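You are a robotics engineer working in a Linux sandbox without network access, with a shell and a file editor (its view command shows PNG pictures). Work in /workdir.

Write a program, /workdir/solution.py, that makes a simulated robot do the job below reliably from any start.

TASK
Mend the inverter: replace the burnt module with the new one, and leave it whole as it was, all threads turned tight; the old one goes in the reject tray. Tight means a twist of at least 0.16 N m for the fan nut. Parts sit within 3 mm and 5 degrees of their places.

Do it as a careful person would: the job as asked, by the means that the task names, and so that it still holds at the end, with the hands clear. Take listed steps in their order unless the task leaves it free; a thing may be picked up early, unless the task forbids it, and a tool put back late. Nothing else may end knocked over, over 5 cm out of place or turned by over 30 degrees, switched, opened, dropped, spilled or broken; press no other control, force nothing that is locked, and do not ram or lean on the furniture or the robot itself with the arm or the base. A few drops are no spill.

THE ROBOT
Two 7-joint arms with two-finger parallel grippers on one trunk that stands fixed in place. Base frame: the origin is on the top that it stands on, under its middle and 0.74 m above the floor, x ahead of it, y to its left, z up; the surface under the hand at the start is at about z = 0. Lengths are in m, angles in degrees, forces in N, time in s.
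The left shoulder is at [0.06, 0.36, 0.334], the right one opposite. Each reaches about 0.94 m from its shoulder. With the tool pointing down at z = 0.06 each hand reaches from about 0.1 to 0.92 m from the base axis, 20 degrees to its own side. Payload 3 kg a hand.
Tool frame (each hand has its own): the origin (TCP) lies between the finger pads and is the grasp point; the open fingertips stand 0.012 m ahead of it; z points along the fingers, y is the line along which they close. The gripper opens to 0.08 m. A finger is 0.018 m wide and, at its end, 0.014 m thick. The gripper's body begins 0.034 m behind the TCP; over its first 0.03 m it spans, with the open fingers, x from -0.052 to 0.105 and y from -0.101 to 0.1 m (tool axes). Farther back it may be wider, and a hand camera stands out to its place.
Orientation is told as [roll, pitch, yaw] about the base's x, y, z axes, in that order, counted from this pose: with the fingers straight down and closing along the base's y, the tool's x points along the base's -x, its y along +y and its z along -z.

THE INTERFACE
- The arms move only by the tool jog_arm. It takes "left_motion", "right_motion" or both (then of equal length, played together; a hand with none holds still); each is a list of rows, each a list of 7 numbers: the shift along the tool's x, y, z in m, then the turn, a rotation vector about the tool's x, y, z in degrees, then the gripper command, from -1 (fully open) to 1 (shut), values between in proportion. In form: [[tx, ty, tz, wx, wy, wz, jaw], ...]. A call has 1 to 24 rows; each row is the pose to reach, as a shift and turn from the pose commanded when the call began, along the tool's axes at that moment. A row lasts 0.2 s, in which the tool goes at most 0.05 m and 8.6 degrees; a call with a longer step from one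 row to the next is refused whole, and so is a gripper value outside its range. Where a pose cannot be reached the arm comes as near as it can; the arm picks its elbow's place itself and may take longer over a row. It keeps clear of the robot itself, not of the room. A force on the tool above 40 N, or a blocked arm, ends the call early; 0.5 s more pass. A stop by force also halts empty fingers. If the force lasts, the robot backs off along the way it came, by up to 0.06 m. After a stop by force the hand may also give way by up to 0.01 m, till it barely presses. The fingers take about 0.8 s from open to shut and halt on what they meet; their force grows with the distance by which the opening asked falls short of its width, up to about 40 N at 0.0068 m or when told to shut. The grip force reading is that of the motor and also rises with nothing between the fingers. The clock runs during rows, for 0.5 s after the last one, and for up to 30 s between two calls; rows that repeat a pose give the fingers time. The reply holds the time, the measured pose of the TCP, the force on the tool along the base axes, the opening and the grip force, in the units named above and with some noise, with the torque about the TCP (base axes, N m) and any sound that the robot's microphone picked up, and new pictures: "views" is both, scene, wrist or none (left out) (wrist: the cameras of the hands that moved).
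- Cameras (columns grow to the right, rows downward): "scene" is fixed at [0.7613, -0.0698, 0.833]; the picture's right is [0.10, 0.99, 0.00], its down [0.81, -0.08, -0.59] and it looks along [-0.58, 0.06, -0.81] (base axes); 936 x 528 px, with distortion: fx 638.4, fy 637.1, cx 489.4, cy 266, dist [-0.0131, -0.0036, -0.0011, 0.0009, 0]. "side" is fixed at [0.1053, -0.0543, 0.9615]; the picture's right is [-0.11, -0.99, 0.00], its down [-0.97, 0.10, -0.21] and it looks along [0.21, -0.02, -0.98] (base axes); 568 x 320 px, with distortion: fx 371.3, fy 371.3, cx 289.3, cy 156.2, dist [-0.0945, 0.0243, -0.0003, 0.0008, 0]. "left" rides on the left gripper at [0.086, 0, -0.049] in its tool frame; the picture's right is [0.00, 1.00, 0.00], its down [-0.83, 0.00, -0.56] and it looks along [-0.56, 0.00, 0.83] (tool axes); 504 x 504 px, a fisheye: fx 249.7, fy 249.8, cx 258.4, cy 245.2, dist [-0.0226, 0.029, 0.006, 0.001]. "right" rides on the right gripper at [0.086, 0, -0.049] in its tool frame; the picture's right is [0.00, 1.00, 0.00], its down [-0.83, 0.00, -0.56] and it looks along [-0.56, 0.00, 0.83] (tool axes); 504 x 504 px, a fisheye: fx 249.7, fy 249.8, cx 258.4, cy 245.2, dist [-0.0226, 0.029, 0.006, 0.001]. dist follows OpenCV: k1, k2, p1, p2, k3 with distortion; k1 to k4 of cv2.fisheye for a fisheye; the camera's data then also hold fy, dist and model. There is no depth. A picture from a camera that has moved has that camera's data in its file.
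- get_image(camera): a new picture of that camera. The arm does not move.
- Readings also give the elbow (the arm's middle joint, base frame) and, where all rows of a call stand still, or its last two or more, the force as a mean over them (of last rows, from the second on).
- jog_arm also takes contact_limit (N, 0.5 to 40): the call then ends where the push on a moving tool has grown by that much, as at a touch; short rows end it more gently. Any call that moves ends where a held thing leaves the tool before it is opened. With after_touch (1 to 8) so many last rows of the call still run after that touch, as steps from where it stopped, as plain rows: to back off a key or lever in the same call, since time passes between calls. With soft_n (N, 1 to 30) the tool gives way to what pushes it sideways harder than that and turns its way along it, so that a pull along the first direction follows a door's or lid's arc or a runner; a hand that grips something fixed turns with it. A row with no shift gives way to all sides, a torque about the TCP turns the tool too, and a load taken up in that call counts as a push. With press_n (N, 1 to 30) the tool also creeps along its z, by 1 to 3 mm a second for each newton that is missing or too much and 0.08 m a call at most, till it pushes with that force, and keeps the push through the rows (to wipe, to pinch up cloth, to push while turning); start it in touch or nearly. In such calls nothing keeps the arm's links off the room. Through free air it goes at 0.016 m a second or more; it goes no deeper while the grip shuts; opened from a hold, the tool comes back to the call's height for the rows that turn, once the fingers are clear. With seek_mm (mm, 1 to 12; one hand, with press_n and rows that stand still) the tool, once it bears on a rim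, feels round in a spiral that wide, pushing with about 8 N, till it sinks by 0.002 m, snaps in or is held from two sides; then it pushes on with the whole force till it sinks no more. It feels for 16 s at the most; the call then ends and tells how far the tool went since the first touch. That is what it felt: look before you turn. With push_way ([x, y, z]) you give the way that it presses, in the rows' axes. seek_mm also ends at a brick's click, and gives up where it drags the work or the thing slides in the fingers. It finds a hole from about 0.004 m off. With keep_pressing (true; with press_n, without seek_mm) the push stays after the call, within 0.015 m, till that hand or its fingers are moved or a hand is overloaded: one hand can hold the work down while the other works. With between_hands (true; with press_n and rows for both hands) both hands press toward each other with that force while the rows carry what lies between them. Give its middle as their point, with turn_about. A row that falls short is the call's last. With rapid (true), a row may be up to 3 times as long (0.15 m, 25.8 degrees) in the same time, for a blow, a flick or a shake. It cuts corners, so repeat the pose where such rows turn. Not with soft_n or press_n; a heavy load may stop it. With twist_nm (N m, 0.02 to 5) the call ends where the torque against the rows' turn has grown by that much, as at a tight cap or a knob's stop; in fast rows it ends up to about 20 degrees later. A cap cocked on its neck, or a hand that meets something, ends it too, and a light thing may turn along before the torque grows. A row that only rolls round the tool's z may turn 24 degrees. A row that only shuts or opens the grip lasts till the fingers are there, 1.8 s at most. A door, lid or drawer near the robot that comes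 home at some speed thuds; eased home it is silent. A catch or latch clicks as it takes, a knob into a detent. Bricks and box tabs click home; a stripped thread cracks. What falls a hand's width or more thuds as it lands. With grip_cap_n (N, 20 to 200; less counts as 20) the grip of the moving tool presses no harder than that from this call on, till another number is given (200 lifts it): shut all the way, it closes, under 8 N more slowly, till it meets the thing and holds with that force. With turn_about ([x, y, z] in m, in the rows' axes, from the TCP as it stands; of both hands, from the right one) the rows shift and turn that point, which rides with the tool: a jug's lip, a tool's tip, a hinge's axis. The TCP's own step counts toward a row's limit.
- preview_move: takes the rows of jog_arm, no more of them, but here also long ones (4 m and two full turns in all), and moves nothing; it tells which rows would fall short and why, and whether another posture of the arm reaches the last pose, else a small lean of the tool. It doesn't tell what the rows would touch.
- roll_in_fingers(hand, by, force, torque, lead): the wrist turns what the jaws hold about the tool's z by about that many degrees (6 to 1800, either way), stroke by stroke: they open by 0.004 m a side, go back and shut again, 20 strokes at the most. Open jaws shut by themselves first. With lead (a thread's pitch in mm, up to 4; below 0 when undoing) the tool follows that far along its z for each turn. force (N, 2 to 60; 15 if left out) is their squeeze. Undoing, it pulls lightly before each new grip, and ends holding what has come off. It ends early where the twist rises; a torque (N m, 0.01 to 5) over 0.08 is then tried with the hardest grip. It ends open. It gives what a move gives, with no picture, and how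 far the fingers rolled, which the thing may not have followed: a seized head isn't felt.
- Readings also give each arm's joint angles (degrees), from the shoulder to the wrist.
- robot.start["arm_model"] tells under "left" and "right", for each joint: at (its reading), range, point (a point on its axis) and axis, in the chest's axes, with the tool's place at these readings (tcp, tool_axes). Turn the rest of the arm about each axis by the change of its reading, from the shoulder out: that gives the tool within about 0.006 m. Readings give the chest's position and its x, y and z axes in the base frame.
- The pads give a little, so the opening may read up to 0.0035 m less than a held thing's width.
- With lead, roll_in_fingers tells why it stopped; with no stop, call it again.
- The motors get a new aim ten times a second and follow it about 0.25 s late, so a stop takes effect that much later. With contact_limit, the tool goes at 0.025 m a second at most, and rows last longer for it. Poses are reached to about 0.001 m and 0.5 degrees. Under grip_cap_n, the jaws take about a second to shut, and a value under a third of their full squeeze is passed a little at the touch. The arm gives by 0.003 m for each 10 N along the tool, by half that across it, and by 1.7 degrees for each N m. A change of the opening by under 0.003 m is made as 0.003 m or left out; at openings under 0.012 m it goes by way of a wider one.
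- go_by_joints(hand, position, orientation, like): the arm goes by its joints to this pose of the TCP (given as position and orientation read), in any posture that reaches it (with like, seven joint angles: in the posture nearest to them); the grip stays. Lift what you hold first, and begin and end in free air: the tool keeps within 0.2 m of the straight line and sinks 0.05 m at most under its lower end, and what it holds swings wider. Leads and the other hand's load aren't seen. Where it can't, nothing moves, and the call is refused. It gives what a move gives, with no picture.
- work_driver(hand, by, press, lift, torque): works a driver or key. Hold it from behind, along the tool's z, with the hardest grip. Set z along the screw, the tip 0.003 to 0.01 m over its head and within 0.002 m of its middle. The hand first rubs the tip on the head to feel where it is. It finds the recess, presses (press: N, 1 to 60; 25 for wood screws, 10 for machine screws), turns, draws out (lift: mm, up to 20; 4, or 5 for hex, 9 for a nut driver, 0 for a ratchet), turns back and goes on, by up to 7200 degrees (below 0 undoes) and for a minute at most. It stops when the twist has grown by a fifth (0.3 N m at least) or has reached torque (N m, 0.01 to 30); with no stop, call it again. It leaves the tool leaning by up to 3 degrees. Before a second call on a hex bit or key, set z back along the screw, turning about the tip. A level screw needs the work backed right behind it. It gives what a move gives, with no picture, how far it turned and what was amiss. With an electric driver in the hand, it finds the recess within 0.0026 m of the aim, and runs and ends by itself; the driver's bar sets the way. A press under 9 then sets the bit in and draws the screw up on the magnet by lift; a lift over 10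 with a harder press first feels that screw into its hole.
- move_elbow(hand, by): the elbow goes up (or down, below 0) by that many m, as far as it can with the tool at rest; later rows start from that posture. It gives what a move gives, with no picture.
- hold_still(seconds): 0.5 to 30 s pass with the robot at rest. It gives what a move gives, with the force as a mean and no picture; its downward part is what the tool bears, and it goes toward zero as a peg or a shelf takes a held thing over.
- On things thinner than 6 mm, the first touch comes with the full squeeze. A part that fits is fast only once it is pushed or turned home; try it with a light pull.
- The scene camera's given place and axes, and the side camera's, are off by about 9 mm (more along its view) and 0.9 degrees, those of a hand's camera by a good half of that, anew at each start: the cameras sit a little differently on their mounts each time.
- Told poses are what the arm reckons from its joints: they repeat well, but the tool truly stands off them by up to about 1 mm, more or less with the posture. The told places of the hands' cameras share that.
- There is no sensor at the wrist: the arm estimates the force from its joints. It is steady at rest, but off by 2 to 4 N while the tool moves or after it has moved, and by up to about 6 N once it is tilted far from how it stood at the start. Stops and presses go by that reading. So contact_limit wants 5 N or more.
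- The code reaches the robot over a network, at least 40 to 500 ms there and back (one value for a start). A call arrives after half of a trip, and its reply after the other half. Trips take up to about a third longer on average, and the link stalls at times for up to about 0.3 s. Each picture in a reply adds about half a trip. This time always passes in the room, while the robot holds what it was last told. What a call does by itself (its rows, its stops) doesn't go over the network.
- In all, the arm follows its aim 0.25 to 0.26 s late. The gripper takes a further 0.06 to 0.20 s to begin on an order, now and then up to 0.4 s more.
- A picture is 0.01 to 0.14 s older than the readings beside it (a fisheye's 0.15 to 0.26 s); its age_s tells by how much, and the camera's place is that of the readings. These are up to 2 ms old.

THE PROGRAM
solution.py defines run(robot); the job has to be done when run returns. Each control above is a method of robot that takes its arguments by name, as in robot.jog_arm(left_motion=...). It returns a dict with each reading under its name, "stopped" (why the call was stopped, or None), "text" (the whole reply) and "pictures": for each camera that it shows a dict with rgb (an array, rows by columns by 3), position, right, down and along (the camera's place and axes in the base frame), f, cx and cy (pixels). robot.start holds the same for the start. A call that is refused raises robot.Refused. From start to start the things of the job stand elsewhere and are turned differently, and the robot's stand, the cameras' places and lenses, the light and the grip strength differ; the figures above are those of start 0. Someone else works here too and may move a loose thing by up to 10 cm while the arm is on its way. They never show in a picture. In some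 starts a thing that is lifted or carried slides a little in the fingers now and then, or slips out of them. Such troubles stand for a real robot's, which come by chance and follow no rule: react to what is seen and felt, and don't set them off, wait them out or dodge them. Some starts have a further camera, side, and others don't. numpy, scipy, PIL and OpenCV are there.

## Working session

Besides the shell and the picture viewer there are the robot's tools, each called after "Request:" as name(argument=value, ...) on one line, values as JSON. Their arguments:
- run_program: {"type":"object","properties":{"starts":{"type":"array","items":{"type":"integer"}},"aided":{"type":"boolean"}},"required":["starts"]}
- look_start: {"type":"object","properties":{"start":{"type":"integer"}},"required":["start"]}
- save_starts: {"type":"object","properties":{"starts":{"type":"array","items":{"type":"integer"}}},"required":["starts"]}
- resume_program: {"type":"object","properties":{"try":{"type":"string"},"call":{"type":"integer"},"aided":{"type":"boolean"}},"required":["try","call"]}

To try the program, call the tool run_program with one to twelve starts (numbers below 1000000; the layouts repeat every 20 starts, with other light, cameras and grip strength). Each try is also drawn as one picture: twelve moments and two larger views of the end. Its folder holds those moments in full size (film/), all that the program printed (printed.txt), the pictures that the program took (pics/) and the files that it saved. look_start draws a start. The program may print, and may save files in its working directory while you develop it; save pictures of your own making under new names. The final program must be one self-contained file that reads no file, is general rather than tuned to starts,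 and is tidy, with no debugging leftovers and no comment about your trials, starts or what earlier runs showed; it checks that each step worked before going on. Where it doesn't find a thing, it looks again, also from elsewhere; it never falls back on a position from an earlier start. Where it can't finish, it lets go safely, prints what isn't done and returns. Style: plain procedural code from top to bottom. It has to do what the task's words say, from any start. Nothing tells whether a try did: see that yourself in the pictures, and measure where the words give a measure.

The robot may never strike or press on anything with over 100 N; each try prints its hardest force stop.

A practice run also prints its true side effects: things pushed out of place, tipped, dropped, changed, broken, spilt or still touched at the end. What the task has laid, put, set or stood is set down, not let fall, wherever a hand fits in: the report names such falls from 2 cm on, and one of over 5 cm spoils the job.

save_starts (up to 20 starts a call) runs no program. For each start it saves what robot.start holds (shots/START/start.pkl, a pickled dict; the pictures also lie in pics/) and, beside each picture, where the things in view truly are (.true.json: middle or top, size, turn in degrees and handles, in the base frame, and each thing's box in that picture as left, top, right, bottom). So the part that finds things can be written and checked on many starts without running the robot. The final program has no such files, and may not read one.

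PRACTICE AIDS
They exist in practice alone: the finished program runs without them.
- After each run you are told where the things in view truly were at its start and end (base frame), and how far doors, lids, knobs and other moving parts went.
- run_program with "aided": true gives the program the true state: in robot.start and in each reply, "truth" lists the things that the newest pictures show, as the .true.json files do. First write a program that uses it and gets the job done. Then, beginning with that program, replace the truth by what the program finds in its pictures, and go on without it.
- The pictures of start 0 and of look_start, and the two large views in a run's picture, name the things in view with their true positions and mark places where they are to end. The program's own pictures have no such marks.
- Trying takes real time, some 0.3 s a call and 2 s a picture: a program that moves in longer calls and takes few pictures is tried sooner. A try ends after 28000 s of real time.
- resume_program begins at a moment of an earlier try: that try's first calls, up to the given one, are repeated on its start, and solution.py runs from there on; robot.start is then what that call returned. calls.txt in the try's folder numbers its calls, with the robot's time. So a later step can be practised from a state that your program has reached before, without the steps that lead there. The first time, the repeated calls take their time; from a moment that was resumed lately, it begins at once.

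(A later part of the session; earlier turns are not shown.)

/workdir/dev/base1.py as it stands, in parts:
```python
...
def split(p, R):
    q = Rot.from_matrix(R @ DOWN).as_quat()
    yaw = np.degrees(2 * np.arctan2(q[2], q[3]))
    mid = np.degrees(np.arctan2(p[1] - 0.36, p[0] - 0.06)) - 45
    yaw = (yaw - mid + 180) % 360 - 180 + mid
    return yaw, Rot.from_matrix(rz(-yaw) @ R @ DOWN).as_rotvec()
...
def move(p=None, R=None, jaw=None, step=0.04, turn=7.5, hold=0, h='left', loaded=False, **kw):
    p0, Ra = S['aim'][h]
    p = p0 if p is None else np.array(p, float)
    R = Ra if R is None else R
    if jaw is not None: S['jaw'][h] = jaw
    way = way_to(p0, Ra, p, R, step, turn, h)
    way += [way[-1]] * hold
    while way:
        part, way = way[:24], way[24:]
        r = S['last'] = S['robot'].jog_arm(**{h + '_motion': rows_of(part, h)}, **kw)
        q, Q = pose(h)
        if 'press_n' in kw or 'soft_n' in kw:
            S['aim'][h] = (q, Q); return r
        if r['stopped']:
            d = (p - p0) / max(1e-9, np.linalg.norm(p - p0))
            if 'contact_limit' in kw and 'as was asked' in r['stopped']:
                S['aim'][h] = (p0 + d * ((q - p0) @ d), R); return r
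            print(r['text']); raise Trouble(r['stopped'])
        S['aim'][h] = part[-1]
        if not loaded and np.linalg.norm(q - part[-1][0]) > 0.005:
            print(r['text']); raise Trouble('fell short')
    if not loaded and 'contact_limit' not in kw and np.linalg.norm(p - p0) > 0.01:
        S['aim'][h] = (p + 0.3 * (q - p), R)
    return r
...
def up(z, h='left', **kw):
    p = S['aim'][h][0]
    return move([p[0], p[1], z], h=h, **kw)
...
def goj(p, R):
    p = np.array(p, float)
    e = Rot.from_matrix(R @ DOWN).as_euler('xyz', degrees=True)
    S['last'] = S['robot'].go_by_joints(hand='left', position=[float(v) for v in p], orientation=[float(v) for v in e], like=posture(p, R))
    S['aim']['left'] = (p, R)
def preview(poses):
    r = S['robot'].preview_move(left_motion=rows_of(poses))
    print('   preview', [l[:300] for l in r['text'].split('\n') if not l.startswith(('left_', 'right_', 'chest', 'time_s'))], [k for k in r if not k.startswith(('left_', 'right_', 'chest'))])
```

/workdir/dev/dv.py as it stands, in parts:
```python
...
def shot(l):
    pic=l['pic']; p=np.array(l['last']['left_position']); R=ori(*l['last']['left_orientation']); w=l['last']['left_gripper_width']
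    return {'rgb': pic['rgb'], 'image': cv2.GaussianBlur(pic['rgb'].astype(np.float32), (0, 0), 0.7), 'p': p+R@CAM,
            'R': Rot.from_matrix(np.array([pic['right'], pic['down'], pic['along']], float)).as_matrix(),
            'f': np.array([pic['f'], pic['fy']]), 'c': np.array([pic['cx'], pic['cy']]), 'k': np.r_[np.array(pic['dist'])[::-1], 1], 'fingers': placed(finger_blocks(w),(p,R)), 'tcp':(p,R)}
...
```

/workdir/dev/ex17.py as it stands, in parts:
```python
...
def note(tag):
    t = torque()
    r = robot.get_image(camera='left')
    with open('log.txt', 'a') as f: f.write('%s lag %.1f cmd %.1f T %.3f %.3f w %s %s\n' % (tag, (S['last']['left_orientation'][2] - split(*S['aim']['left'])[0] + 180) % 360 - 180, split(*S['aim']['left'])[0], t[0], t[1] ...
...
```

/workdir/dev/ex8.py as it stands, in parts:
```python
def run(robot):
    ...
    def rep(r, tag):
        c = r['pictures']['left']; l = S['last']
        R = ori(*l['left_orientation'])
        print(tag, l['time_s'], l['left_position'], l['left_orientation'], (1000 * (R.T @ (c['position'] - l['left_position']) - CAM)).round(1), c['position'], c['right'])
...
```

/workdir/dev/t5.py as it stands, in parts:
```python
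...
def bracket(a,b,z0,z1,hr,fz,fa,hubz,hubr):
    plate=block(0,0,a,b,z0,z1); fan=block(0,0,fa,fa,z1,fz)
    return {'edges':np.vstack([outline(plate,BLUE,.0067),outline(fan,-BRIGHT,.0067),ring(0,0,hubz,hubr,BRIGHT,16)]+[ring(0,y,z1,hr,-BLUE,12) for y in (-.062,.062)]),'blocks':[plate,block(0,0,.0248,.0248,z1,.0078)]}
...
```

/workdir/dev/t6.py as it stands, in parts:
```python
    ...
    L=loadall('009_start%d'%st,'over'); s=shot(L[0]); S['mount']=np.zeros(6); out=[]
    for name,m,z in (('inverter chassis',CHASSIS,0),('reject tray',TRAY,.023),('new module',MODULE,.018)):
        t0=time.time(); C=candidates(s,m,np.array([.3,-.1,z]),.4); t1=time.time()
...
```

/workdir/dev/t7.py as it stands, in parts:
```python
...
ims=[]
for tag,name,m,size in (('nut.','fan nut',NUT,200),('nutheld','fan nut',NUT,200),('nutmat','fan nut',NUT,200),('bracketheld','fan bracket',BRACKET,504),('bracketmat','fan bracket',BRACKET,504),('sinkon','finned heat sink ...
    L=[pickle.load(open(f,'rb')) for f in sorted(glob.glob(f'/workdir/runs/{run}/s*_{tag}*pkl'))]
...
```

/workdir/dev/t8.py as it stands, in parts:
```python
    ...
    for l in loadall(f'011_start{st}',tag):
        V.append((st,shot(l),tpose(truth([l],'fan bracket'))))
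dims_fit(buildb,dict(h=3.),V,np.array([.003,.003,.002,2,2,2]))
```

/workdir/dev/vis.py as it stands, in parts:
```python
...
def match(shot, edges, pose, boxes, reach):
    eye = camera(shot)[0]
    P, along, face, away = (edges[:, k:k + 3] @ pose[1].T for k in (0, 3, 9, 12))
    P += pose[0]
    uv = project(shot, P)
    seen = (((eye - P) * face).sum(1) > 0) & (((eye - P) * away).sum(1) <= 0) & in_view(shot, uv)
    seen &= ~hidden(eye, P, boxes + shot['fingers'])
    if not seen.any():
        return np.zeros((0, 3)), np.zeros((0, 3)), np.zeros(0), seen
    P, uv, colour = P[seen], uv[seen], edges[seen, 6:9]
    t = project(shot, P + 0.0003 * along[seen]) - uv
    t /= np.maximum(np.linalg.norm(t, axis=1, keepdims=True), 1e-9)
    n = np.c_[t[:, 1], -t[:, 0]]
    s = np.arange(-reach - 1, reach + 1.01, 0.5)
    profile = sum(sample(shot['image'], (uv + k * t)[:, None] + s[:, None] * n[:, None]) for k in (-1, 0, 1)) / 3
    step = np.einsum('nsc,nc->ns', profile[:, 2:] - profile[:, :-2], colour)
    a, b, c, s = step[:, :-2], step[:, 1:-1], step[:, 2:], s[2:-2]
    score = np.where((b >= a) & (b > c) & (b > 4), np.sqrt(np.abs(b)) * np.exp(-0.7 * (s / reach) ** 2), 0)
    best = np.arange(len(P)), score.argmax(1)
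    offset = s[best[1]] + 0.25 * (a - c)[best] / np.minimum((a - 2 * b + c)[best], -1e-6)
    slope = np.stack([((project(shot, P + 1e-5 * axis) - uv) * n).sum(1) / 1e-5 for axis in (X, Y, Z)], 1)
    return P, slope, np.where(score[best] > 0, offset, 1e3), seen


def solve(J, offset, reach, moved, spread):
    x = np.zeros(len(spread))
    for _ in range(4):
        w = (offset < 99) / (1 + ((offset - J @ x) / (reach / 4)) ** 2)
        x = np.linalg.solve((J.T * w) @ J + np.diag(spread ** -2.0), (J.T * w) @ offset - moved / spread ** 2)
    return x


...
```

```bash
cd /workdir; cat > dev/sol.py <<'E'
"""Mend the inverter with the left hand, guided by that hand's camera.

Things are found by fitting edge models to the pictures. A pose is a pair (position, rotation matrix) in the base frame.
"""
import cv2
import numpy as np
from scipy.optimize import least_squares
from scipy.spatial.transform import Rotation as Rot

X, Y, Z = np.eye(3)
LEVEL = np.eye(3)
DOWN = np.diag([-1.0, 1.0, -1.0])
SHOULDER = np.array([0.06, 0.36])
CAMERA = np.array([0.086, 0, -0.049])
CARRY = 0.14
MAT = 0.008
STUD = 0.062
PITCH = 0.0008
STROKE = 280
S = {}


class Trouble(Exception):
    """A step did not go as it should."""


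# Poses and boxes. A block is [centre, half sizes] in its owner's frame; a box is a block placed in the base frame.

def turned(axis, degrees):
    return Rot.from_rotvec(axis * degrees, degrees=True).as_matrix()


def angle_of(R):
    return np.degrees(Rot.from_matrix(R).magnitude())


def yaw_of(R):
    return np.degrees(np.arctan2(R[1, 0] - R[0, 1], R[0, 0] + R[1, 1]))


def tilt_of(R):
    return np.degrees(np.arccos(np.clip(R[2, 2], -1, 1)))


def compose(a, b):
    return a[0] + a[1] @ b[0], a[1] @ b[1]


def inverse(pose):
    return -pose[1].T @ pose[0], pose[1].T


def raised(pose, height):
    return pose[0] + height * Z, pose[1]


def apart(a, b):
    """How far two poses differ, as the shift of a point 0.05 m from the origin."""
    return np.linalg.norm(a[0] - b[0]) + 0.05 * np.radians(angle_of(a[1] @ b[1].T))


def block(x, y, half_x, half_y, z0, z1):
    return np.array([x, y, (z0 + z1) / 2, half_x, half_y, (z1 - z0) / 2])


def placed(blocks, pose):
    return [(pose[0] + pose[1] @ b[:3], pose[1], b[3:]) for b in blocks]


def finger_blocks(opening):
    joints = (0.0075, 0.0105, 0.0085, -0.008, 0.014), (0.014, 0.012, 0.012, -0.02, -0.004), (0.018, 0.014, 0.016, -0.036, -0.016)
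    return [block(0, side * (opening / 2 + y), *rest) for side in (-1, 1) for y, *rest in joints]


def hand_blocks(opening):
    return finger_blocks(opening) + [block(0, 0, 0.024, 0.102, -0.05, -0.034), block(0, 0, 0.033, 0.104, -0.11, -0.044),
                                     block(0.027, 0, 0.08, 0.024, -0.11, -0.044), block(0, 0, 0.065, 0.065, -0.3, -0.1)]


def gap(first, second):
    """A lower bound of the distance between two sets of boxes; below zero they may touch."""
    (ca, Ra, ha), (cb, Rb, hb) = (map(np.array, zip(*boxes)) for boxes in (first, second))
    between, overlap = ca[:, None] - cb, np.abs(np.einsum('aki,bkj->abij', Ra, Rb))
    along_a = np.abs(np.einsum('abk,aki->abi', between, Ra)) - ha[:, None] - np.einsum('abij,bj->abi', overlap, hb)
    along_b = np.abs(np.einsum('abk,bkj->abj', between, Rb)) - hb - np.einsum('abij,ai->abj', overlap, ha)
    return np.maximum(along_a, along_b).max(2).min()


# Edge models. Each row is a point on an edge: its place, the edge's direction, the change of colour towards the edge's
# left, a normal that must face the camera, and a normal that must face away from it.

def line(a, b, colour, spacing, face=Z, away=(0, 0, 0)):
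    a, b = np.array(a, float), np.array(b, float)
    length = np.linalg.norm(b - a)
    count = max(1, round(length / spacing))
    share = 0.08 + 0.84 * (np.arange(count)[:, None] + 0.5) / count
    return np.c_[a + (b - a) * share, np.tile(np.r_[(b - a) / length, colour, face, away], (count, 1))]


def frame(x, y, z, half_x, half_y, colour, spacing):
    corners = [(x + i * half_x, y + j * half_y, z) for i, j in ((-1, -1), (1, -1), (1, 1), (-1, 1))]
    return np.vstack([line(corners[k - 1], corners[k], colour, spacing) for k in range(4)])


def ring(x, y, z, radius, colour, count, foot=False):
    outs = [turned(Z, 360 * (k + 0.5) / count) @ X for k in range(count)]
    return np.array([np.r_[[x, y, z] + radius * out, np.cross(out, Z) if foot else np.cross(Z, out), colour, out if foot else Z, 0, 0, 0]
                     for out in outs])


def outline(body, colour, spacing):
    centre, half, sides = body[:3], body[3:], (X, Y, Z, -X, -Y, -Z)
    return np.vstack([line(centre + half * (f + g - np.cross(f, g)), centre + half * (f + g + np.cross(f, g)), colour, spacing, f, g)
                      for f in sides for g in sides if f @ g == 0])


BRIGHT, GREY, YELLOW, GREEN, BLUE, COPPER, RED = np.array([[0.58, 0.58, 0.58], [0.8, 0, -0.6], [0.6, 0.35, -0.72], [-0.75, 0.15, -0.64],
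                                                           [-0.55, -0.3, 0.78], [0.95, 0.1, -0.3], [0.6, -0.5, -0.62]])
FINS = [side * (0.0078 + 0.00542 * k) for side in (-1, 1) for k in range(4)]
CHIPS = (-0.04, 0.07, 0.0042, 0.0071), (-0.042, -0.068, 0.0052, 0.0052), (0.048, 0.02, 0.0032, 0.0062)
PLATE, FAN = block(0, 0, 0.025, 0.074, -0.009, -0.006), block(0, 0, 0.025, 0.025, -0.006, 0.009)
CASE, TUB = block(0, 0, 0.018, 0.025, -0.01, 0.009), block(0, 0, 0.0647, 0.054, -0.015, 0.015)

# period: the turn after which a thing looks the same; rest: its origin's height over what it lies on; lean: how far it may
# be tilted; grasp: the height of the TCP over its origin; width: its size between the fingers.
CHASSIS = {'period': 360, 'rest': -MAT, 'lean': 0.3,
           'edges': np.vstack([frame(0.018, 0, 0.0214, 0.0799, 0.0998, GREY, 0.009), frame(0.018, 0, 0.022, 0.075, 0.095, GREEN, 0.009)]
                              + [frame(x, y, 0.0226, a, b, -Y, 0.005) for x, y, a, b in CHIPS]
                              + [ring(0.072, y, 0.0517, 0.00985, BRIGHT, 16) for y in (-0.068, -0.038, -0.008)]),
           'blocks': [block(0.018, 0, 0.08, 0.1, 0.008, 0.021), block(0.072, -0.038, 0.012, 0.042, 0.02, 0.0515),
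                      block(0.072, 0.06, 0.009, 0.025, 0.02, 0.057), block(0.072, 0.06, 0.02, 0.017, 0.02, 0.048),
                      block(-0.051, 0, 0.006, 0.04, 0.02, 0.034), block(0, 0, 0.021, 0.028, 0.02, 0.031)]
           + [block(0, y, 0.0025, 0.0025, 0.02, 0.085) for y in (-STUD, STUD)]}
TRAY = {'period': 180, 'rest': 0.015, 'lean': 1, 'edges': outline(TUB, RED, 0.008),
        'blocks': [block(x, 0, 0.003, 0.054, -0.015, 0.015) for x in (-0.0617, 0.0617)]
        + [block(0, y, 0.0647, 0.003, -0.015, 0.015) for y in (-0.051, 0.051)]}
MODULE = {'period': 180, 'rest': 0.01, 'lean': 10, 'grasp': 0.014, 'width': 0.036, 'blocks': [CASE],
          'edges': np.vstack([outline(CASE, -BRIGHT, 0.0045), frame(0, 0, 0.0097, 0.0142, 0.0212, COPPER, 0.0045)])}
SINK = {'period': 180, 'rest': 0.015, 'lean': 2, 'grasp': 0.012, 'width': 0.05,
        'edges': np.vstack([frame(x, 0, 0.015, 0.001, 0.074, BRIGHT, 0.018) for x in FINS]
                           + [ring(0, y, -0.009, 0.0032, -BRIGHT, 12) for y in (-STUD, STUD)]
                           + [line((s * 0.007, s * 0.074, -0.009), (-s * 0.007, s * 0.074, -0.009), BRIGHT, 0.0033) for s in (-1, 1)]),
        'blocks': [block(x, 0, 0.001, 0.074, -0.015, 0.0148) for x in FINS] + [block(0, 0, 0.025, 0.074, -0.015, -0.009)]}
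BRACKET = {'period': 180, 'rest': 0.009, 'lean': 2, 'grasp': 0.0085, 'width': 0.05,
           'edges': np.vstack([outline(PLATE, BLUE, 0.007), outline(FAN, -BRIGHT, 0.007), ring(0, 0, 0.0082, 0.00815, BRIGHT, 16)]
                              + [ring(0, y, -0.006, 0.003, -BLUE, 12) for y in (-STUD, STUD)]),
           'blocks': [PLATE, block(0, 0, 0.025, 0.025, -0.006, 0.008)]}
NUT = {'period': 1, 'rest': 0.007, 'lean': 1, 'grasp': 0.0075, 'width': 0.0225,
       'edges': np.vstack([ring(0, 0, 0.007, 0.01185, YELLOW, 24), ring(0, 0, 0.007, 0.0026, -YELLOW, 8),
                           ring(0, 0, -0.0031, 0.0117, -YELLOW, 24, True)]),
       'blocks': [block(0, 0, a, b, -0.003, 0.007) for a, b in ((0.0083, 0.0083), (0.011, 0.0044), (0.0044, 0.011))]}
MODELS = {'chassis': CHASSIS, 'reject tray': TRAY, 'new module': MODULE, 'burnt module': MODULE, 'heat sink': SINK,
          'fan bracket': BRACKET, 'left nut': NUT, 'right nut': NUT}
SEATS = {'new module': 0.035 * Z, 'burnt module': 0.035 * Z, 'heat sink': 0.06 * Z, 'fan bracket': 0.084 * Z,
         'left nut': 0.085 * Z + STUD * Y, 'right nut': 0.085 * Z - STUD * Y}
NUTS = 'left nut', 'right nut'
SURROUNDINGS = placed([block(0.3, 0, 1, 1, -0.1, 0), block(0, 0, 0.05, 0.05, 0, 0.5), block(0.04, 0, 0.04, 0.033, 0, 0.1)], (np.zeros(3), LEVEL))


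# Fitting the models to a picture

def camera(shot):
    """The camera's place and axes, corrected for how it sits on its mount."""
    return shot['eye'] + S['mount'][:3] @ shot['axes'], Rot.from_rotvec(S['mount'][3:]).as_matrix() @ shot['axes']


def project(shot, points):
    eye, axes = camera(shot)
    q = (points - eye) @ axes.T
    r = np.maximum(np.hypot(q[..., 0], q[..., 1]), 1e-9)
    angle = np.arctan2(r, q[..., 2])
    return shot['centre'] + shot['focal'] * q[..., :2] * (angle * np.polyval(shot['bend'], angle * angle) / r)[..., None]


def sample(image, uv):
    uv = uv.astype(np.float32)
    return cv2.remap(image, uv[..., 0], uv[..., 1], cv2.INTER_LINEAR)


def in_view(shot, uv):
    """Which pixels lie inside the fisheye's circle and clear of the gripper's body."""
    d = uv - shot['centre']
    return (np.hypot(d[..., 0], d[..., 1]) < 268) & (uv[..., 1] < 424 - 0.00085 * d[..., 0] ** 2) & (uv.min(-1) > 6) & (uv[..., 0] < 497)


def hidden(eye, points, boxes):
    centre, axes, half = map(np.array, zip(*boxes))
    origin, rays = np.einsum('bk,bki->bi', eye - centre, axes)[:, None], (points - eye) @ axes + 1e-12
    near, far = (-half[:, None] - origin) / rays, (half[:, None] - origin) / rays
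    enter, leave = np.minimum(near, far).max(2), np.maximum(near, far).min(2)
    length = np.linalg.norm(points - eye, axis=1)
    return ((np.minimum(leave, 1 - 0.0012 / length) - np.maximum(enter, 0)) * length > 0.0002).any(0)


def match(shot, edges, pose, boxes, reach):
    """For the visible edge points: their places, their pixels per metre across the edge, and the pixels to the picture's edge."""
    eye = camera(shot)[0]
    points, along, face, away = (edges[:, k:k + 3] @ pose[1].T for k in (0, 3, 9, 12))
    points += pose[0]
    uv = project(shot, points)
    seen = (((eye - points) * face).sum(1) > 0) & (((eye - points) * away).sum(1) <= 0) & in_view(shot, uv)
    seen[seen] = ~hidden(eye, points[seen], boxes + shot['fingers'])
    if not seen.any():
        return np.zeros((0, 3)), np.zeros((0, 3)), np.zeros(0)
    points, uv = points[seen], uv[seen]
    tangent = project(shot, points + 0.0003 * along[seen]) - uv
    tangent /= np.maximum(np.linalg.norm(tangent, axis=1, keepdims=True), 1e-9)
    normal = np.c_[tangent[:, 1], -tangent[:, 0]]
    across = np.arange(-reach - 1, reach + 1.01, 0.5)
    profile = sum(sample(shot['image'], (uv + k * tangent)[:, None] + across[:, None] * normal[:, None]) for k in (-1, 0, 1)) / 3
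    step = np.einsum('nsc,nc->ns', profile[:, 2:] - profile[:, :-2], edges[seen, 6:9])
    a, b, c, across = step[:, :-2], step[:, 1:-1], step[:, 2:], across[2:-2]
    score = np.where((b >= a) & (b > c) & (b > 4), np.sqrt(np.abs(b)) * np.exp(-0.7 * (across / reach) ** 2), 0)
    best = np.arange(len(points)), score.argmax(1)
    offset = across[best[1]] + 0.25 * (a - c)[best] / np.minimum((a - 2 * b + c)[best], -1e-6)
    slope = np.stack([((project(shot, points + 1e-5 * axis) - uv) * normal).sum(1) / 1e-5 for axis in (X, Y, Z)], 1)
    return points, slope, np.where(score[best] > 0, offset, 1e3)


def fit(shot, model, pose, spread, others, reaches=(7, 5, 3, 2, 2)):
    """Refine a pose that is known to within spread (m and degrees); give it with the share of edge points that agree."""
    spread, moved = np.r_[spread[:3], np.radians(spread[3:])], np.zeros(6)
    for reach in reaches:
        points, slope, offset = match(shot, model['edges'], pose, placed(model['blocks'], pose) + others, reach)
        J, x = np.c_[slope @ pose[1], np.cross(points - pose[0], slope) @ pose[1]], np.zeros(6)
        for _ in range(4):
            weighted = J.T * (offset < 99) / (1 + ((offset - J @ x) / (reach / 4)) ** 2)
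            x = np.linalg.solve(weighted @ J + np.diag(spread ** -2), weighted @ offset - moved / spread ** 2)
        moved += x
        pose = compose(pose, (x[:3], Rot.from_rotvec(x[3:]).as_matrix()))
    return pose, np.sum(np.abs(offset - J @ x) < 0.9) / max(len(offset), 0.2 * len(model['edges']))


def top_view(shot, corner, size, z, pitch):
    """The picture as a map of the plane at height z, and where that map is valid."""
    x, y = np.meshgrid(corner[0] + pitch * np.arange(size), corner[1] + pitch * np.arange(size), indexing='ij')
    uv = project(shot, np.stack([x, y, np.full_like(x, z)], -1))
    return sample(shot['image'], uv), in_view(shot, uv)


def edge_maps(view, colour):
    """For 16 directions, how clearly the colour changes that way near each 2 mm cell of a top view."""
    gx, gy = np.gradient(cv2.GaussianBlur(view[0] @ np.float32(colour), (0, 0), 0.7))
    steep = np.hypot(gx, gy) + 1e-6
    strength = 255 * view[1] * steep / (steep + 3)
    agreement = (np.clip(5 * (gx * np.cos(a) + gy * np.sin(a)) / steep - 4, 0, 1) for a in np.arange(16) * np.pi / 8)
    return [cv2.dilate((strength * a).astype(np.uint8), np.ones((3, 3)))[::2, ::2].copy() for a in agreement]


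def candidates(shot, model, centre, radius, count):
    """The level poses around centre at which the model's upper edges match the picture best."""
    edges = model['edges'][model['edges'][:, 11] > 0.9]
    edges = edges[np.random.default_rng(0).permutation(len(edges))[:120]]
    extent = np.hypot(edges[:, 0], edges[:, 1]).max()
    pad, n = int(extent / 0.002) + 2, int(radius / 0.001)
    keys = [(round(edge[2] / 0.004), tuple(edge[6:9])) for edge in edges]
    views = {level: top_view(shot, centre[:2] - radius - 0.002 * pad, 2 * n + 4 * pad, centre[2] + 0.004 * level, 0.001) for level in dict(keys)}
    maps = {key: edge_maps(views[key[0]], key[1]) for key in set(keys)}
    best, yaws, found = np.zeros((n, n), np.uint16), np.zeros((n, n)), []
    for yaw in np.arange(0, model['period'], np.degrees(0.003 / extent)):
        points, inward = edges[:, :3] @ turned(Z, yaw).T, np.cross(Z, edges[:, 3:6]) @ turned(Z, yaw).T
        sectors = np.round(np.arctan2(inward[:, 1], inward[:, 0]) * 8 / np.pi).astype(int) % 16
        total = np.zeros((n, n), np.uint16)
        for (i, j), sector, key in zip(np.round(points[:, :2] / 0.002).astype(int) + pad, sectors, keys):
            total += maps[key][sector][i:i + n, j:j + n]
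        yaws[total > best] = yaw
        best = np.maximum(best, total)
    for _ in range(count):
        i, j = np.unravel_index(best.argmax(), best.shape)
        found.append((centre + [0.002 * i - radius, 0.002 * j - radius, 0], turned(Z, yaws[i, j])))
        best[max(0, i - 2):i + 3, max(0, j - 2):j + 3] = 0
    return found


# Moving the arm

def ask(control, **arguments):
    try:
        return getattr(S['robot'], control)(**arguments)
    except S['robot'].Refused as refusal:
        raise Trouble(str(refusal)) from None


def hand(side='left'):
    reading = S['reading']
    return np.array(reading[side + '_position']), Rot.from_euler('xyz', reading[side + '_orientation'], degrees=True).as_matrix() @ DOWN


def width():
    return S['reading']['left_gripper_width']


def bearing(point):
    return np.degrees(np.arctan2(point[1] - SHOULDER[1], point[0] - SHOULDER[0]))


def middle_yaw(point):
    """The hand's yaw over this point that has the wrist in the middle of its range."""
    return bearing(point) - 45


def wrist_turn(pose):
    return (yaw_of(pose[1] @ DOWN) - middle_yaw(pose[0]) + 180) % 360 - 180


def way(start, goal, step, turn=7.5):
    """Poses from start to goal that keep the wrist within its range and the hand away from the shoulder."""
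    ends = start, goal
    yaws = np.array([middle_yaw(end[0]) + wrist_turn(end) for end in ends])
    leans = np.array([Rot.from_matrix(turned(Z, -yaw) @ end[1] @ DOWN).as_rotvec(degrees=True) for yaw, end in zip(yaws, ends)])
    nearest = min(0.33, *(np.linalg.norm(end[0][:2] - SHOULDER) for end in ends))
    count = int(max(np.linalg.norm(goal[0] - start[0]) / step, np.hypot(yaws[1] - yaws[0], np.linalg.norm(leans[1] - leans[0])) / turn)) + 1
    poses = []
    for share in np.arange(1, count + 1) / count:
        weights = np.array([1 - share, share])
        point = weights @ [start[0], goal[0]]
        point[:2] = SHOULDER + (point[:2] - SHOULDER) * max(1, nearest / np.linalg.norm(point[:2] - SHOULDER))
        poses.append((point, turned(Z, weights @ yaws) @ turned(weights @ leans, 1) @ DOWN))
    return poses


def rows_to(poses, opening):
    steps = [compose(inverse(hand()), pose) for pose in poses]
    return [np.r_[shift, Rot.from_matrix(turn).as_rotvec(degrees=True), 1 - opening / 0.04].tolist() for shift, turn in steps]


def jog(rows, **options):
    """Play rows of the left hand; tell whether they ran to their end without a touch."""
    S['reading'] = ask('jog_arm', left_motion=rows, **options)
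    stopped = S['reading']['stopped']
    if stopped and 'as was asked' not in stopped:
        raise Trouble(stopped)
    return not stopped


def nudge(depth=0.0, roll=0.0, **options):
    """Go along the fingers and roll about them, from the commanded pose."""
    count = int(abs(roll) / 23.5) + 1
    return jog([[0, 0, float(depth), 0, 0, roll * (k + 1) / count, 1 - S['opening'] / 0.04] for k in range(count)], **options)


def set_fingers(opening, **options):
    S['opening'] = float(np.clip(opening, 0, 0.08))
    nudge(**options)


def move(goal, step=0.035, **options):
    poses = way(hand(), goal, step) + [goal]
    for first in range(0, len(poses), 24):
        if not jog(rows_to(poses[first:first + 24], S['opening']), **options):
            return False
    if apart(hand(), goal) > 0.008:
        raise Trouble('the hand fell short of its goal')
    return True


def settle(goal):
    for _ in range(3):
        if apart(hand(), goal) > 0.0006:
            move(goal, 0.004)


def glide(goal, force=10, step=0.005):
    """Move slowly where nothing should be in the way."""
    if not move(goal, step, contact_limit=force):
        raise Trouble('the hand met something on its way')


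def feel_down(goal):
    """Creep to the goal until something bears the hand; give the height that is left."""
    move(goal, 0.002, contact_limit=6)
    return hand()[0][2] - goal[0][2]


def above(pose, height=CARRY):
    return raised(pose, max(0, height - pose[0][2]))


def rise(height=CARRY):
    """Go up to carrying height, and straighten the arm there if its elbow has wandered."""
    if hand()[0][2] < height - 0.003:
        move(above(hand(), height), 0.02)
    if abs(S['reading']['left_joint angles'][2]) > 35:
        move(above(hand(), 0.18))
        point, R = hand()
        S['reading'] = ask('go_by_joints', hand='left', position=point.tolist(),
                           orientation=Rot.from_matrix(R @ DOWN).as_euler('xyz', degrees=True).tolist(),
                           like=[float(q) for q in (-bearing(point), 10, 0, 145, 0, 25, wrist_turn(hand()) - 45)])


def travel(goal):
    if apart(hand(), above(goal)) > 0.003:
        rise()
        move(above(goal))


def reachable(goal):
    poses = way(hand(), above(goal), 0.08, 20) + [goal]
    return abs(wrist_turn(goal)) < 152 and 'every row is in reach' in ask('preview_move', left_motion=rows_to(poses[-24:], 0.06))['text']


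def clear_the_view():
    """Lift both hands, then take the right one out of the way."""
    for side, goals in (('left', [above(hand(), 0.36)[0]]), ('right', [above(hand('right'), 0.4)[0], np.array([0.3, -0.62, 0.4])])):
        for goal in goals:
            shift = hand(side)[1].T @ (goal - hand(side)[0])
            count = int(np.linalg.norm(shift) / 0.04) + 1
            rows = [np.r_[shift * (k + 1) / count, 0, 0, 0, -1].tolist() for k in range(count)]
            S['reading'] = ask('jog_arm', **{side + '_motion': rows})
            if np.linalg.norm(goal - hand(side)[0]) > 0.03:
                raise Trouble(f'the {side} hand could not move clear')


# Keeping track of the things

def look():
    picture = ask('get_image', camera='left')['pictures']['left']
    return {'image': cv2.GaussianBlur(picture['rgb'].astype(np.float32), (0, 0), 0.7), 'eye': hand()[0] + hand()[1] @ CAMERA,
            'axes': Rot.from_matrix([picture['right'], picture['down'], picture['along']]).as_matrix(),
            'focal': np.array([picture['f'], picture['fy']]), 'centre': np.array([picture['cx'], picture['cy']]),
            'bend': np.r_[picture['dist'][::-1], 1], 'fingers': placed(finger_blocks(width()), hand())}


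def seat(name):
    return compose(S['at']['chassis'], (SEATS[name], LEVEL))


def where(name):
    return compose(hand(), S['grip']) if name == S['held'] else S['at'].get(name)


def boxes_except(*names):
    return [box for name in S['at'] if name not in names for box in placed(MODELS[name]['blocks'], where(name))]


def obstacles(name):
    return boxes_except(name) + SURROUNDINGS + S['avoid']


def facing(pose, model, R):
    """Of the poses in which the thing looks the same, the one turned most like R."""
    turn = yaw_of(pose[1].T @ R)
    return compose(pose, (np.zeros(3), turned(Z, model['period'] * round(turn / model['period']))))


def levelled(pose, z):
    return np.r_[pose[0][:2], z], turned(Z, yaw_of(pose[1]))


def see(name, shot, radius):
    """Look for a thing within radius of where it was last, and note where it is; tell whether it was seen."""
    model, last = MODELS[name], S['at'].get(name)
    lying = model['rest'] + MAT
    spread = np.array([0.005, 0.005, 0.001 if model is CHASSIS else 0.003, model['lean'], model['lean'], 5])
    others = boxes_except(name, *S['fitted']) if model is CHASSIS else boxes_except(name)
    if model is CHASSIS:
        model = {**model, 'blocks': model['blocks'] + [b + np.r_[SEATS[part], 0, 0, 0] for part in S['fitted'] for b in MODELS[part]['blocks']]}
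    centre = np.array([0.3, 0, lying]) if last is None else last[0] if name in S['fitted'] else np.r_[last[0][:2], lying]
    starts = candidates(shot, model, centre, radius, 2 + int(radius / 0.05))
    if last is not None:
        starts.append(last if model is MODULE else levelled(last, centre[2]))
    twins = [where(other)[0] for other in S['at'] if other != name and MODELS[other] is model]
    fits = [fit(shot, model, start, spread, others) for start in starts]
    fits = [(pose, quality) for pose, quality in fits if pose[0][0] < S['far'] and all(np.linalg.norm(pose[0] - twin) > 0.015 for twin in twins)]
    pose, quality = max(fits, key=lambda found: found[1], default=(None, 0))
    if quality < 0.68:
        return False
    S['at'][name] = pose if last is None else facing(pose, model, last[1])
    if name == 'chassis':
        S['at'].update({part: seat(part) for part in S['fitted']})
    return True


def overviews():
    return [(np.array([x, y, z]), turned(Z, yaw) @ turned(Y, 30) @ DOWN) for x, y, z, yaw in
            ((0.36, 0, 0.33, 0), (0.33, -0.17, 0.3, -30), (0.4, 0.12, 0.33, 0), (0.3, -0.05, 0.28, -90))]


def find(name, shot=None):
    """Bring a thing's place up to date, from elsewhere if need be; tell by how much it or the hand had to move."""
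    before, stood = S['at'].get(name), hand()
    shot = shot or look()
    if name in S['fitted']:
        find('chassis', shot)
        if name == 'burnt module' or apart(hand(), stood) > 0.001 or see(name, shot, 0.008):
            return apart(before, where(name)) + apart(hand(), stood)
        raise Trouble(f'the {name} is not seen on the chassis')
    if not any(see(name, shot, radius) for radius in ([0.4] if before is None else [0.016, 0.14])):
        for viewpoint in overviews():
            travel(viewpoint)
            if see(name, look(), 0.4):
                break
        else:
            raise Trouble(f'the {name} is nowhere to be seen')
    return apart(before or where(name), where(name)) + apart(hand(), stood)


def see_in_hand(shot):
    """Measure how the held thing sits in the fingers; tell whether it was seen."""
    name = S['held']
    model, last = MODELS[name], where(name)
    if width() < 0.01:
        raise Trouble(f'the {name} is no longer held')
    slides = [(shift * axis, LEVEL) for axis in (Y, Z) for shift in (-0.003, 0.003)] + [(np.zeros(3), turned(X, a)) for a in (-7, 0, 7)]
    spread = np.array([0.003, 0.003, 0.003, 4, 2, 2])
    pose, quality = max((fit(shot, model, compose(last, slide), spread, boxes_except(name)) for slide in slides), key=lambda found: found[1])
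    if quality < 0.5:
        return False
    if model is NUT and angle_of(pose[1] @ last[1].T) < 7:
        pose = pose[0], last[1]
    S['grip'] = compose(inverse(hand()), pose)
    return True


def calibrate():
    """Work out how the camera sits on its mount from three views of the assembled inverter."""
    parts = [(CHASSIS, np.zeros(3))] + [(MODELS[name], SEATS[name]) for name in ('heat sink', 'fan bracket', *NUTS)]
    whole = {'edges': np.vstack([model['edges'] + np.r_[offset, np.zeros(12)] for model, offset in parts if model is not SINK]),
             'blocks': [b + np.r_[offset, 0, 0, 0] for model, offset in parts for b in model['blocks']]}
    marks = np.array([[x, y, z] for x in (-0.06, 0.06) for y in (-0.06, 0.06) for z in (0.02, 0.09)])
    views, S['mount'] = [], np.zeros(6)
    for yaw in (30, -210, -90):
        travel((np.r_[where('chassis')[0][:2], 0.17], turned(Z, yaw) @ DOWN))
        shot = look()
        fits = [fit(shot, whole, start, np.array([0.01, 0.01, 0.01, 2, 2, 5]), [], (10, 7, 5, 3, 2, 2))
                for start in candidates(shot, CHASSIS, np.r_[where('chassis')[0][:2], 0], 0.03, 2)]
        pose, quality = max(fits, key=lambda found: found[1])
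        if quality < 0.6:
            raise Trouble('the inverter is not seen well enough')
        views.append((shot, (pose[0] + marks @ pose[1].T - shot['eye']) @ shot['axes'].T))

    def errors(x):
        S['mount'] = x[:6]
        expected = np.r_[x[6:8], 0] + marks @ turned(Z, x[8]).T
        return np.concatenate([(camera(shot)[0] + seen @ camera(shot)[1] - expected).ravel() for shot, seen in views] + [0.03 * x[3:6]])

    x = least_squares(errors, np.r_[np.zeros(6), pose[0][:2], yaw_of(pose[1])]).x
    if np.abs(errors(x)).max() > 0.002:
        raise Trouble('the views of the inverter do not agree')
    S['at']['chassis'] = np.r_[x[6:8], 0], turned(Z, x[8])


def map_the_mat(shot):
    """Note the bare part of the blue mat, as 5 mm cells, and keep the hand off what stands behind it."""
    view, valid = top_view(shot, (0, -0.5), 200, MAT, 0.005)
    red, green, blue = cv2.split(view)
    _, labels, stats, _ = cv2.connectedComponentsWithStats(np.uint8(valid & (blue > 1.4 * red) & (blue > green)))
    if len(stats) < 2 or stats[1:, cv2.CC_STAT_AREA].max() < 2000:
        raise Trouble('the mat is not seen')
    S['mat'] = labels == 1 + stats[1:, cv2.CC_STAT_AREA].argmax()
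    S['far'] = 0.005 * np.flatnonzero(S['mat'].sum(1) > 20)[-1] + 0.037
    S['avoid'] = placed([block(S['far'] + 0.1, 0, 0.1, 1, 0, 0.3)], (np.zeros(3), LEVEL))


def survey():
    clear_the_view()
    S['opening'] = 0.08
    travel(overviews()[0])
    shot = look()
    find('chassis', shot)
    calibrate()
    map_the_mat(shot)
    find('chassis')
    find('reject tray', shot)
    find('new module', shot)


# Picking up and setting down

def grasp_on(model, turn=-90):
    return model['grasp'] * Z, turned(Z, turn) @ DOWN


def backed_off(pose, distance):
    return compose(pose, (-distance * Z, LEVEL))


def span(model, turn):
    """The thing's size between the fingers; only a module is ever taken lengthwise."""
    return 0.05 if model is MODULE and turn % 180 == 0 else model['width']


def opening_for(model, turn=-90):
    return span(model, turn) + (0.012 if model is NUT else 0.016)


def choose_grasp(name):
    """The hand's turn on a loose thing that leaves the most room."""
    model, pose, options = MODELS[name], where(name), []
    for turn in range(-90, 270, 30 if model is NUT else 90 if model is MODULE else 180):
        goal = compose(pose, grasp_on(model, turn))
        room = gap(placed(hand_blocks(opening_for(model, turn)), goal), obstacles(name))
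        cost = 0.00002 * abs(wrist_turn(goal)) - min(room, 0.007) + (span(model, turn) > model['width']) + 0.01 * (model is BRACKET and turn > 0)
        if room > -0.002:
            options.append((cost, turn, goal))
    for _, turn, goal in sorted(options, key=lambda option: option[0]):
        if reachable(goal):
            return turn
    raise Trouble(f'there is no room to take the {name}')


def reach_for(name, yaw=None):
    """Bring the open fingers round a thing, looking at it on the way; give the hand's turn on it."""
    model = MODELS[name]
    for _ in range(5):
        rise()
        turn = choose_grasp(name) if name not in S['fitted'] else -90 if yaw is None else yaw - yaw_of(where(name)[1])
        S['opening'] = opening_for(model, turn)
        travel(backed_off(grasp_pose(name, turn), 0.03))
        if find(name) > 0.012:
            continue
        glide(backed_off(grasp_pose(name, turn), 0.03))
        if find(name) > 0.005:
            continue
        settle(backed_off(grasp_pose(name, turn), 0.03))
        glide(backed_off(grasp_pose(name, turn), 0.02), step=0.004)
        if feel_down(grasp_pose(name, turn)) > 0.003:
            raise Trouble(f'the fingers met something beside the {name}')
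        return turn
    raise Trouble(f'the {name} does not stay in its place')


def grasp_pose(name, turn):
    pose = where(name)
    return compose(levelled(pose, pose[0][2]) if tilt_of(pose[1]) < 3 else pose, grasp_on(MODELS[name], turn))


def close_on(name, size, **options):
    set_fingers(0, **options)
    if abs(width() - size) > 0.004:
        raise Trouble(f'the fingers did not close on the {name}')


def lift(name, turn, clearance):
    """Draw the gripped thing out slowly, then take it up to carrying height."""
    S['fitted'].discard(name)
    S['held'], S['grip'] = name, inverse(grasp_on(MODELS[name], -90 if span(MODELS[name], turn) == MODELS[name]['width'] else turn))
    glide(raised(hand(), clearance), 20, 0.003)
    rise()


def pick_up(name):
    """Take a thing; tell whether it is held across its width, as fitting it needs."""
    model = MODELS[name]
    turn = reach_for(name)
    close_on(name, span(model, turn))
    lift(name, turn, 0.042 if model is SINK and name in S['fitted'] else 0.012)
    return span(model, turn) == model['width']


def let_go():
    if S['held']:
        S['at'][S['held']], S['held'] = where(S['held']), None
    set_fingers(max(S['opening'], width() + 0.014))
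    if hand()[0][2] < CARRY - 0.02:
        move(backed_off(hand(), 0.02), 0.01)
    rise()


def set_down(pose):
    """Lower the held thing until it stands at this pose, let go, and see that it is there."""
    name = S['held']
    travel(compose(pose, inverse(S['grip'])))
    if name != 'burnt module':
        see_in_hand(look())
    goal = compose(pose, inverse(S['grip']))
    travel(goal)
    if not move(raised(goal, 0.015), 0.005, contact_limit=8) or feel_down(raised(goal, -0.005)) > 0.011:
        S['avoid'] += placed(MODELS[name]['blocks'], pose)
        raise Trouble(f'something is in the way of the {name}')
    let_go()
    if find(name) > 0.02:
        raise Trouble(f'the {name} did not stay where it was put')


def free_spot(name):
    """A pose on the bare mat, near the chassis, where the hand can leave the held thing and take it again."""
    model, others = MODELS[name], obstacles(name)
    corners = np.vstack([b[:3] + b[3:] * [i, j, 0] for b in model['blocks'] for i in (-1, 1) for j in (-1, 1)])
    bare = cv2.erode(np.uint8(S['mat']), np.ones((3, 3)))
    loose = boxes_except(name, 'chassis', *S['fitted']) + S['avoid'][1:]
    spots = []
    for i, j in 2 * np.argwhere(bare[::2, ::2]):
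        point = np.array([0.005 * i, 0.005 * j - 0.5, MAT + model['rest']])
        if 0.32 < np.linalg.norm(point[:2] - SHOULDER) < 0.76:
            cost = np.linalg.norm(point - where('chassis')[0]) - (0.2 * point[1] if model is NUT else 0)
            spots += [(cost + 0.0003 * abs(yaw), point, yaw) for yaw in (0, 45, -45, 90, -90)]
    for _, point, yaw in sorted(spots, key=lambda spot: spot[0]):
        pose = point, turned(Z, yaw)
        cells = np.clip(np.round(((point + corners @ pose[1].T)[:, :2] + [0, 0.5]) / 0.005).astype(int), 0, 199)
        goal = compose(pose, inverse(S['grip']))
        if (bare[cells[:, 0], cells[:, 1]].all() and gap(placed(model['blocks'], pose), loose) > 0.035
                and gap(placed(model['blocks'], pose), boxes_except(name)) > 0.02
                and gap(placed(hand_blocks(width() + 0.016), goal), others) > 0.007 and reachable(goal)):
            return pose
    raise Trouble(f'there is no free spot for the {name}')


def lay_aside():
    rise()
    set_down(free_spot(S['held']))


def withdraw():
    """After a mishap: set down what is still held, or else open the fingers and go up."""
    if S['held'] and width() > 0.01:
        glide(above(hand()), 20)
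        lay_aside()
    else:
        let_go()


# The steps of the repair

def holds_on():
    """Try the gripped nut with a light pull."""
    height = hand()[0][2]
    nudge(-0.003)
    lifted = hand()[0][2] - height
    nudge(0.003)
    return lifted < 0.0016


def turn_nut(degrees):
    nudge(PITCH * degrees / 720, degrees)


def take_new_grip(name, degrees):
    """Open, go back over the last stroke and close again, following the thread."""
    set_fingers(opening_for(NUT))
    nudge(PITCH * degrees / 720, -degrees)
    close_on(name, NUT['width'])


def unscrew(name):
    turn = reach_for(name, middle_yaw(where(name)[0]) - STROKE / 2)
    close_on(name, NUT['width'])
    for stroke in range(12):
        turn_nut(-STROKE)
        if stroke >= 5 and not holds_on():
            return lift(name, turn, 0.008)
        take_new_grip(name, -STROKE)
    raise Trouble(f'the {name} does not come off')


def take_off(name):
    (unscrew if name in NUTS and name in S['fitted'] else pick_up)(name)
    lay_aside()


def reject(name):
    pick_up(name)
    for _ in range(4):
        tray = where('reject tray')
        options = [compose(levelled(tray, tray[0][2]), (np.array([0, y, MODULE['rest'] - 0.011]), turned(Z, yaw)))
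                   for y in (0, 0.012, -0.012) for yaw in (0, -30, 30, -60, 60, -90, 90, 180)]
        goals = ((pose, compose(pose, inverse(S['grip']))) for pose in options)
        pose = next((pose for pose, goal in goals if gap(placed(hand_blocks(0.052), goal), obstacles(name)) > 0.004 and reachable(goal)), None)
        if pose is None:
            raise Trouble('the reject tray is out of reach')
        travel(compose(pose, inverse(S['grip'])))
        if find('reject tray') < 0.005:
            return set_down(pose)
    raise Trouble('the reject tray does not stay in its place')


def line_up(name, height, offset, yaw):
    """Hold the part this high over its seat, seeing both it and the chassis."""
    def target():
        point, R = seat(name)
        return point + R @ np.r_[offset, height], R if yaw is None else turned(Z, yaw + 90)

    for _ in range(5):
        goal = compose(target(), inverse(S['grip']))
        if apart(hand(), goal) > 0.005:
            if np.linalg.norm((hand()[0] - goal[0])[:2]) > 0.005 or angle_of(hand()[1] @ goal[1].T) > 5:
                travel(goal)
            else:
                glide(goal)
        settle(goal if hand()[0][2] < goal[0][2] + 0.005 else above(goal))
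        shot = look()
        if not see_in_hand(shot) or apart(S['grip'], inverse(grasp_on(MODELS[name]))) > (0.003 if name in NUTS else 0.012):
            raise Trouble(f'the {name} has shifted in the fingers')
        find('chassis', shot)
        if apart(where(name), target()) < 0.0015:
            return settle(compose(target(), inverse(S['grip'])))
    raise Trouble(f'the {name} could not be lined up')


OFFSETS = [0.0012 * np.array(offset) for offset in ((0, 0), (0, 0), (0, 1), (0, -1), (1, 0), (-1, 0))]


def lower_into_seat(name, height):
    for offset in OFFSETS:
        line_up(name, height, offset, None)
        goal, left = raised(hand(), seat(name)[0][2] - where(name)[0][2] - 0.003), 1.0
        while left > 0.0045:
            before, left = left, feel_down(goal)
            if before - left < 0.001:
                break
        if left < 0.0055:
            return
        glide(raised(goal, height + 0.003), 20, 0.003)
    raise Trouble(f'the {name} does not go into its seat')


def press_home():
    """Push the module into its socket, a little harder each time, until it snaps in."""
    for steps in range(1, 11):
        nudge(0.001)
        if 'snap' in S['reading']['text']:
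            break
    nudge(-0.001 * steps)


def fit_part(name):
    if name in S['fitted'] or not pick_up(name):
        lay_aside()
        if not pick_up(name):
            raise Trouble(f'the {name} cannot be taken across its width')
    lower_into_seat(name, {'new module': 0.014, 'heat sink': 0.044, 'fan bracket': 0.014}[name])
    if name == 'new module':
        press_home()
    let_go()
    S['fitted'].add(name)
    check_seated(name)


def check_seated(name):
    find(name)
    if np.linalg.norm(where(name)[0] - seat(name)[0]) > 0.0025 or angle_of(where(name)[1] @ seat(name)[1].T) > 4:
        raise Trouble(f'the {name} does not sit right')


def start_nut(name):
    """Set the nut on its stud and turn it until the thread holds it."""
    pick_up(name)
    for offset in OFFSETS:
        line_up(name, 0.011, offset, middle_yaw(seat(name)[0]) + STROKE / 2)
        feel_down(raised(hand(), -0.009))
        nudge(0.0005)
        turn_nut(STROKE)
        if holds_on():
            S['at'][name], S['held'] = seat(name), None
            S['fitted'].add(name)
            S['turned'][name] = STROKE
            return
        glide(raised(hand(), 0.008), 20)
    raise Trouble(f'the {name} does not catch the thread')


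def run_down(name):
    """Screw the nut on until it is close to the bracket."""
    if name in S['fitted']:
        turn = reach_for(name, middle_yaw(where(name)[0]) - STROKE / 2)
    else:
        start_nut(name)
    while S['turned'][name] < 7 * STROKE:
        take_new_grip(name, STROKE)
        turn_nut(STROKE)
        S['turned'][name] += STROKE
    if not holds_on():
        lift(name, -90, 0.008)
        raise Trouble(f'the {name} has come off again')
    let_go()


def stalls(name):
    """Turn the nut on a little; tell whether it stands still while the fingers ride over its corners twice."""
    reach_for(name, -30)
    close_on(name, NUT['width'], grip_cap_n=34)
    narrowest, corners, riding = width(), 0, False
    for _ in range(9):
        before = width()
        turn_nut(15)
        if riding and width() < before - 0.0003:
            narrowest, riding = width(), False
        narrowest = min(narrowest, width())
        if not riding and width() > narrowest + 0.0006:
            corners, riding = corners + 1, True
        if corners == 2:
            break
    let_go()
    return corners == 2


def tighten(names):
    """Tighten the nuts in turn, so that the heat sink stays level, until neither turns any further."""
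    for _ in range(10):
        if all([stalls(name) for name in names]):
            return
    raise Trouble('the nuts do not come tight')


def inspect(names):
    travel((np.r_[where('chassis')[0][:2], CARRY], turned(Z, -90) @ DOWN))
    for name in names:
        check_seated(name)
    rise(0.25)


def attempt(step, *arguments):
    """Do a step, withdrawing and beginning it anew after a mishap; tell whether it got done."""
    for _ in range(5):
        try:
            step(*arguments)
            return True
        except Trouble as trouble:
            print('Mishap:', trouble)
        for _ in range(3):
            try:
                withdraw()
                break
            except Trouble as trouble:
                print('Mishap while withdrawing:', trouble)
    return False


def run(robot):
    S.update(robot=robot, reading=robot.start, opening=0.08, mount=np.zeros(6), at={}, held=None, grip=None, avoid=[], far=1.0, turned={},
             fitted={'burnt module', 'heat sink', 'fan bracket', *NUTS})
    steps = [('find the parts', survey)]
    steps += [(f'take off the {name}', take_off, name) for name in (*NUTS, 'fan bracket', 'heat sink')]
    steps += [('put the burnt module in the reject tray', reject, 'burnt module')]
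    steps += [(f'fit the {name}', fit_part, name) for name in ('new module', 'heat sink', 'fan bracket')]
    steps += [(f'screw on the {name}', run_down, name) for name in NUTS]
    steps += [('tighten the nuts', tighten, NUTS), ('check the inverter', inspect, ('fan bracket', *NUTS))]
    for number, (_, *step) in enumerate(steps):
        if not attempt(*step):
            print('Not done:', '; '.join(text for text, *_ in steps[number:]))
            return
    print('The inverter is mended.')
E
python3 -c "import ast;ast.parse(open('/workdir/dev/sol.py').read())"; wc dev/sol.py
```

```text
  932  5318 40943 dev/sol.py
```

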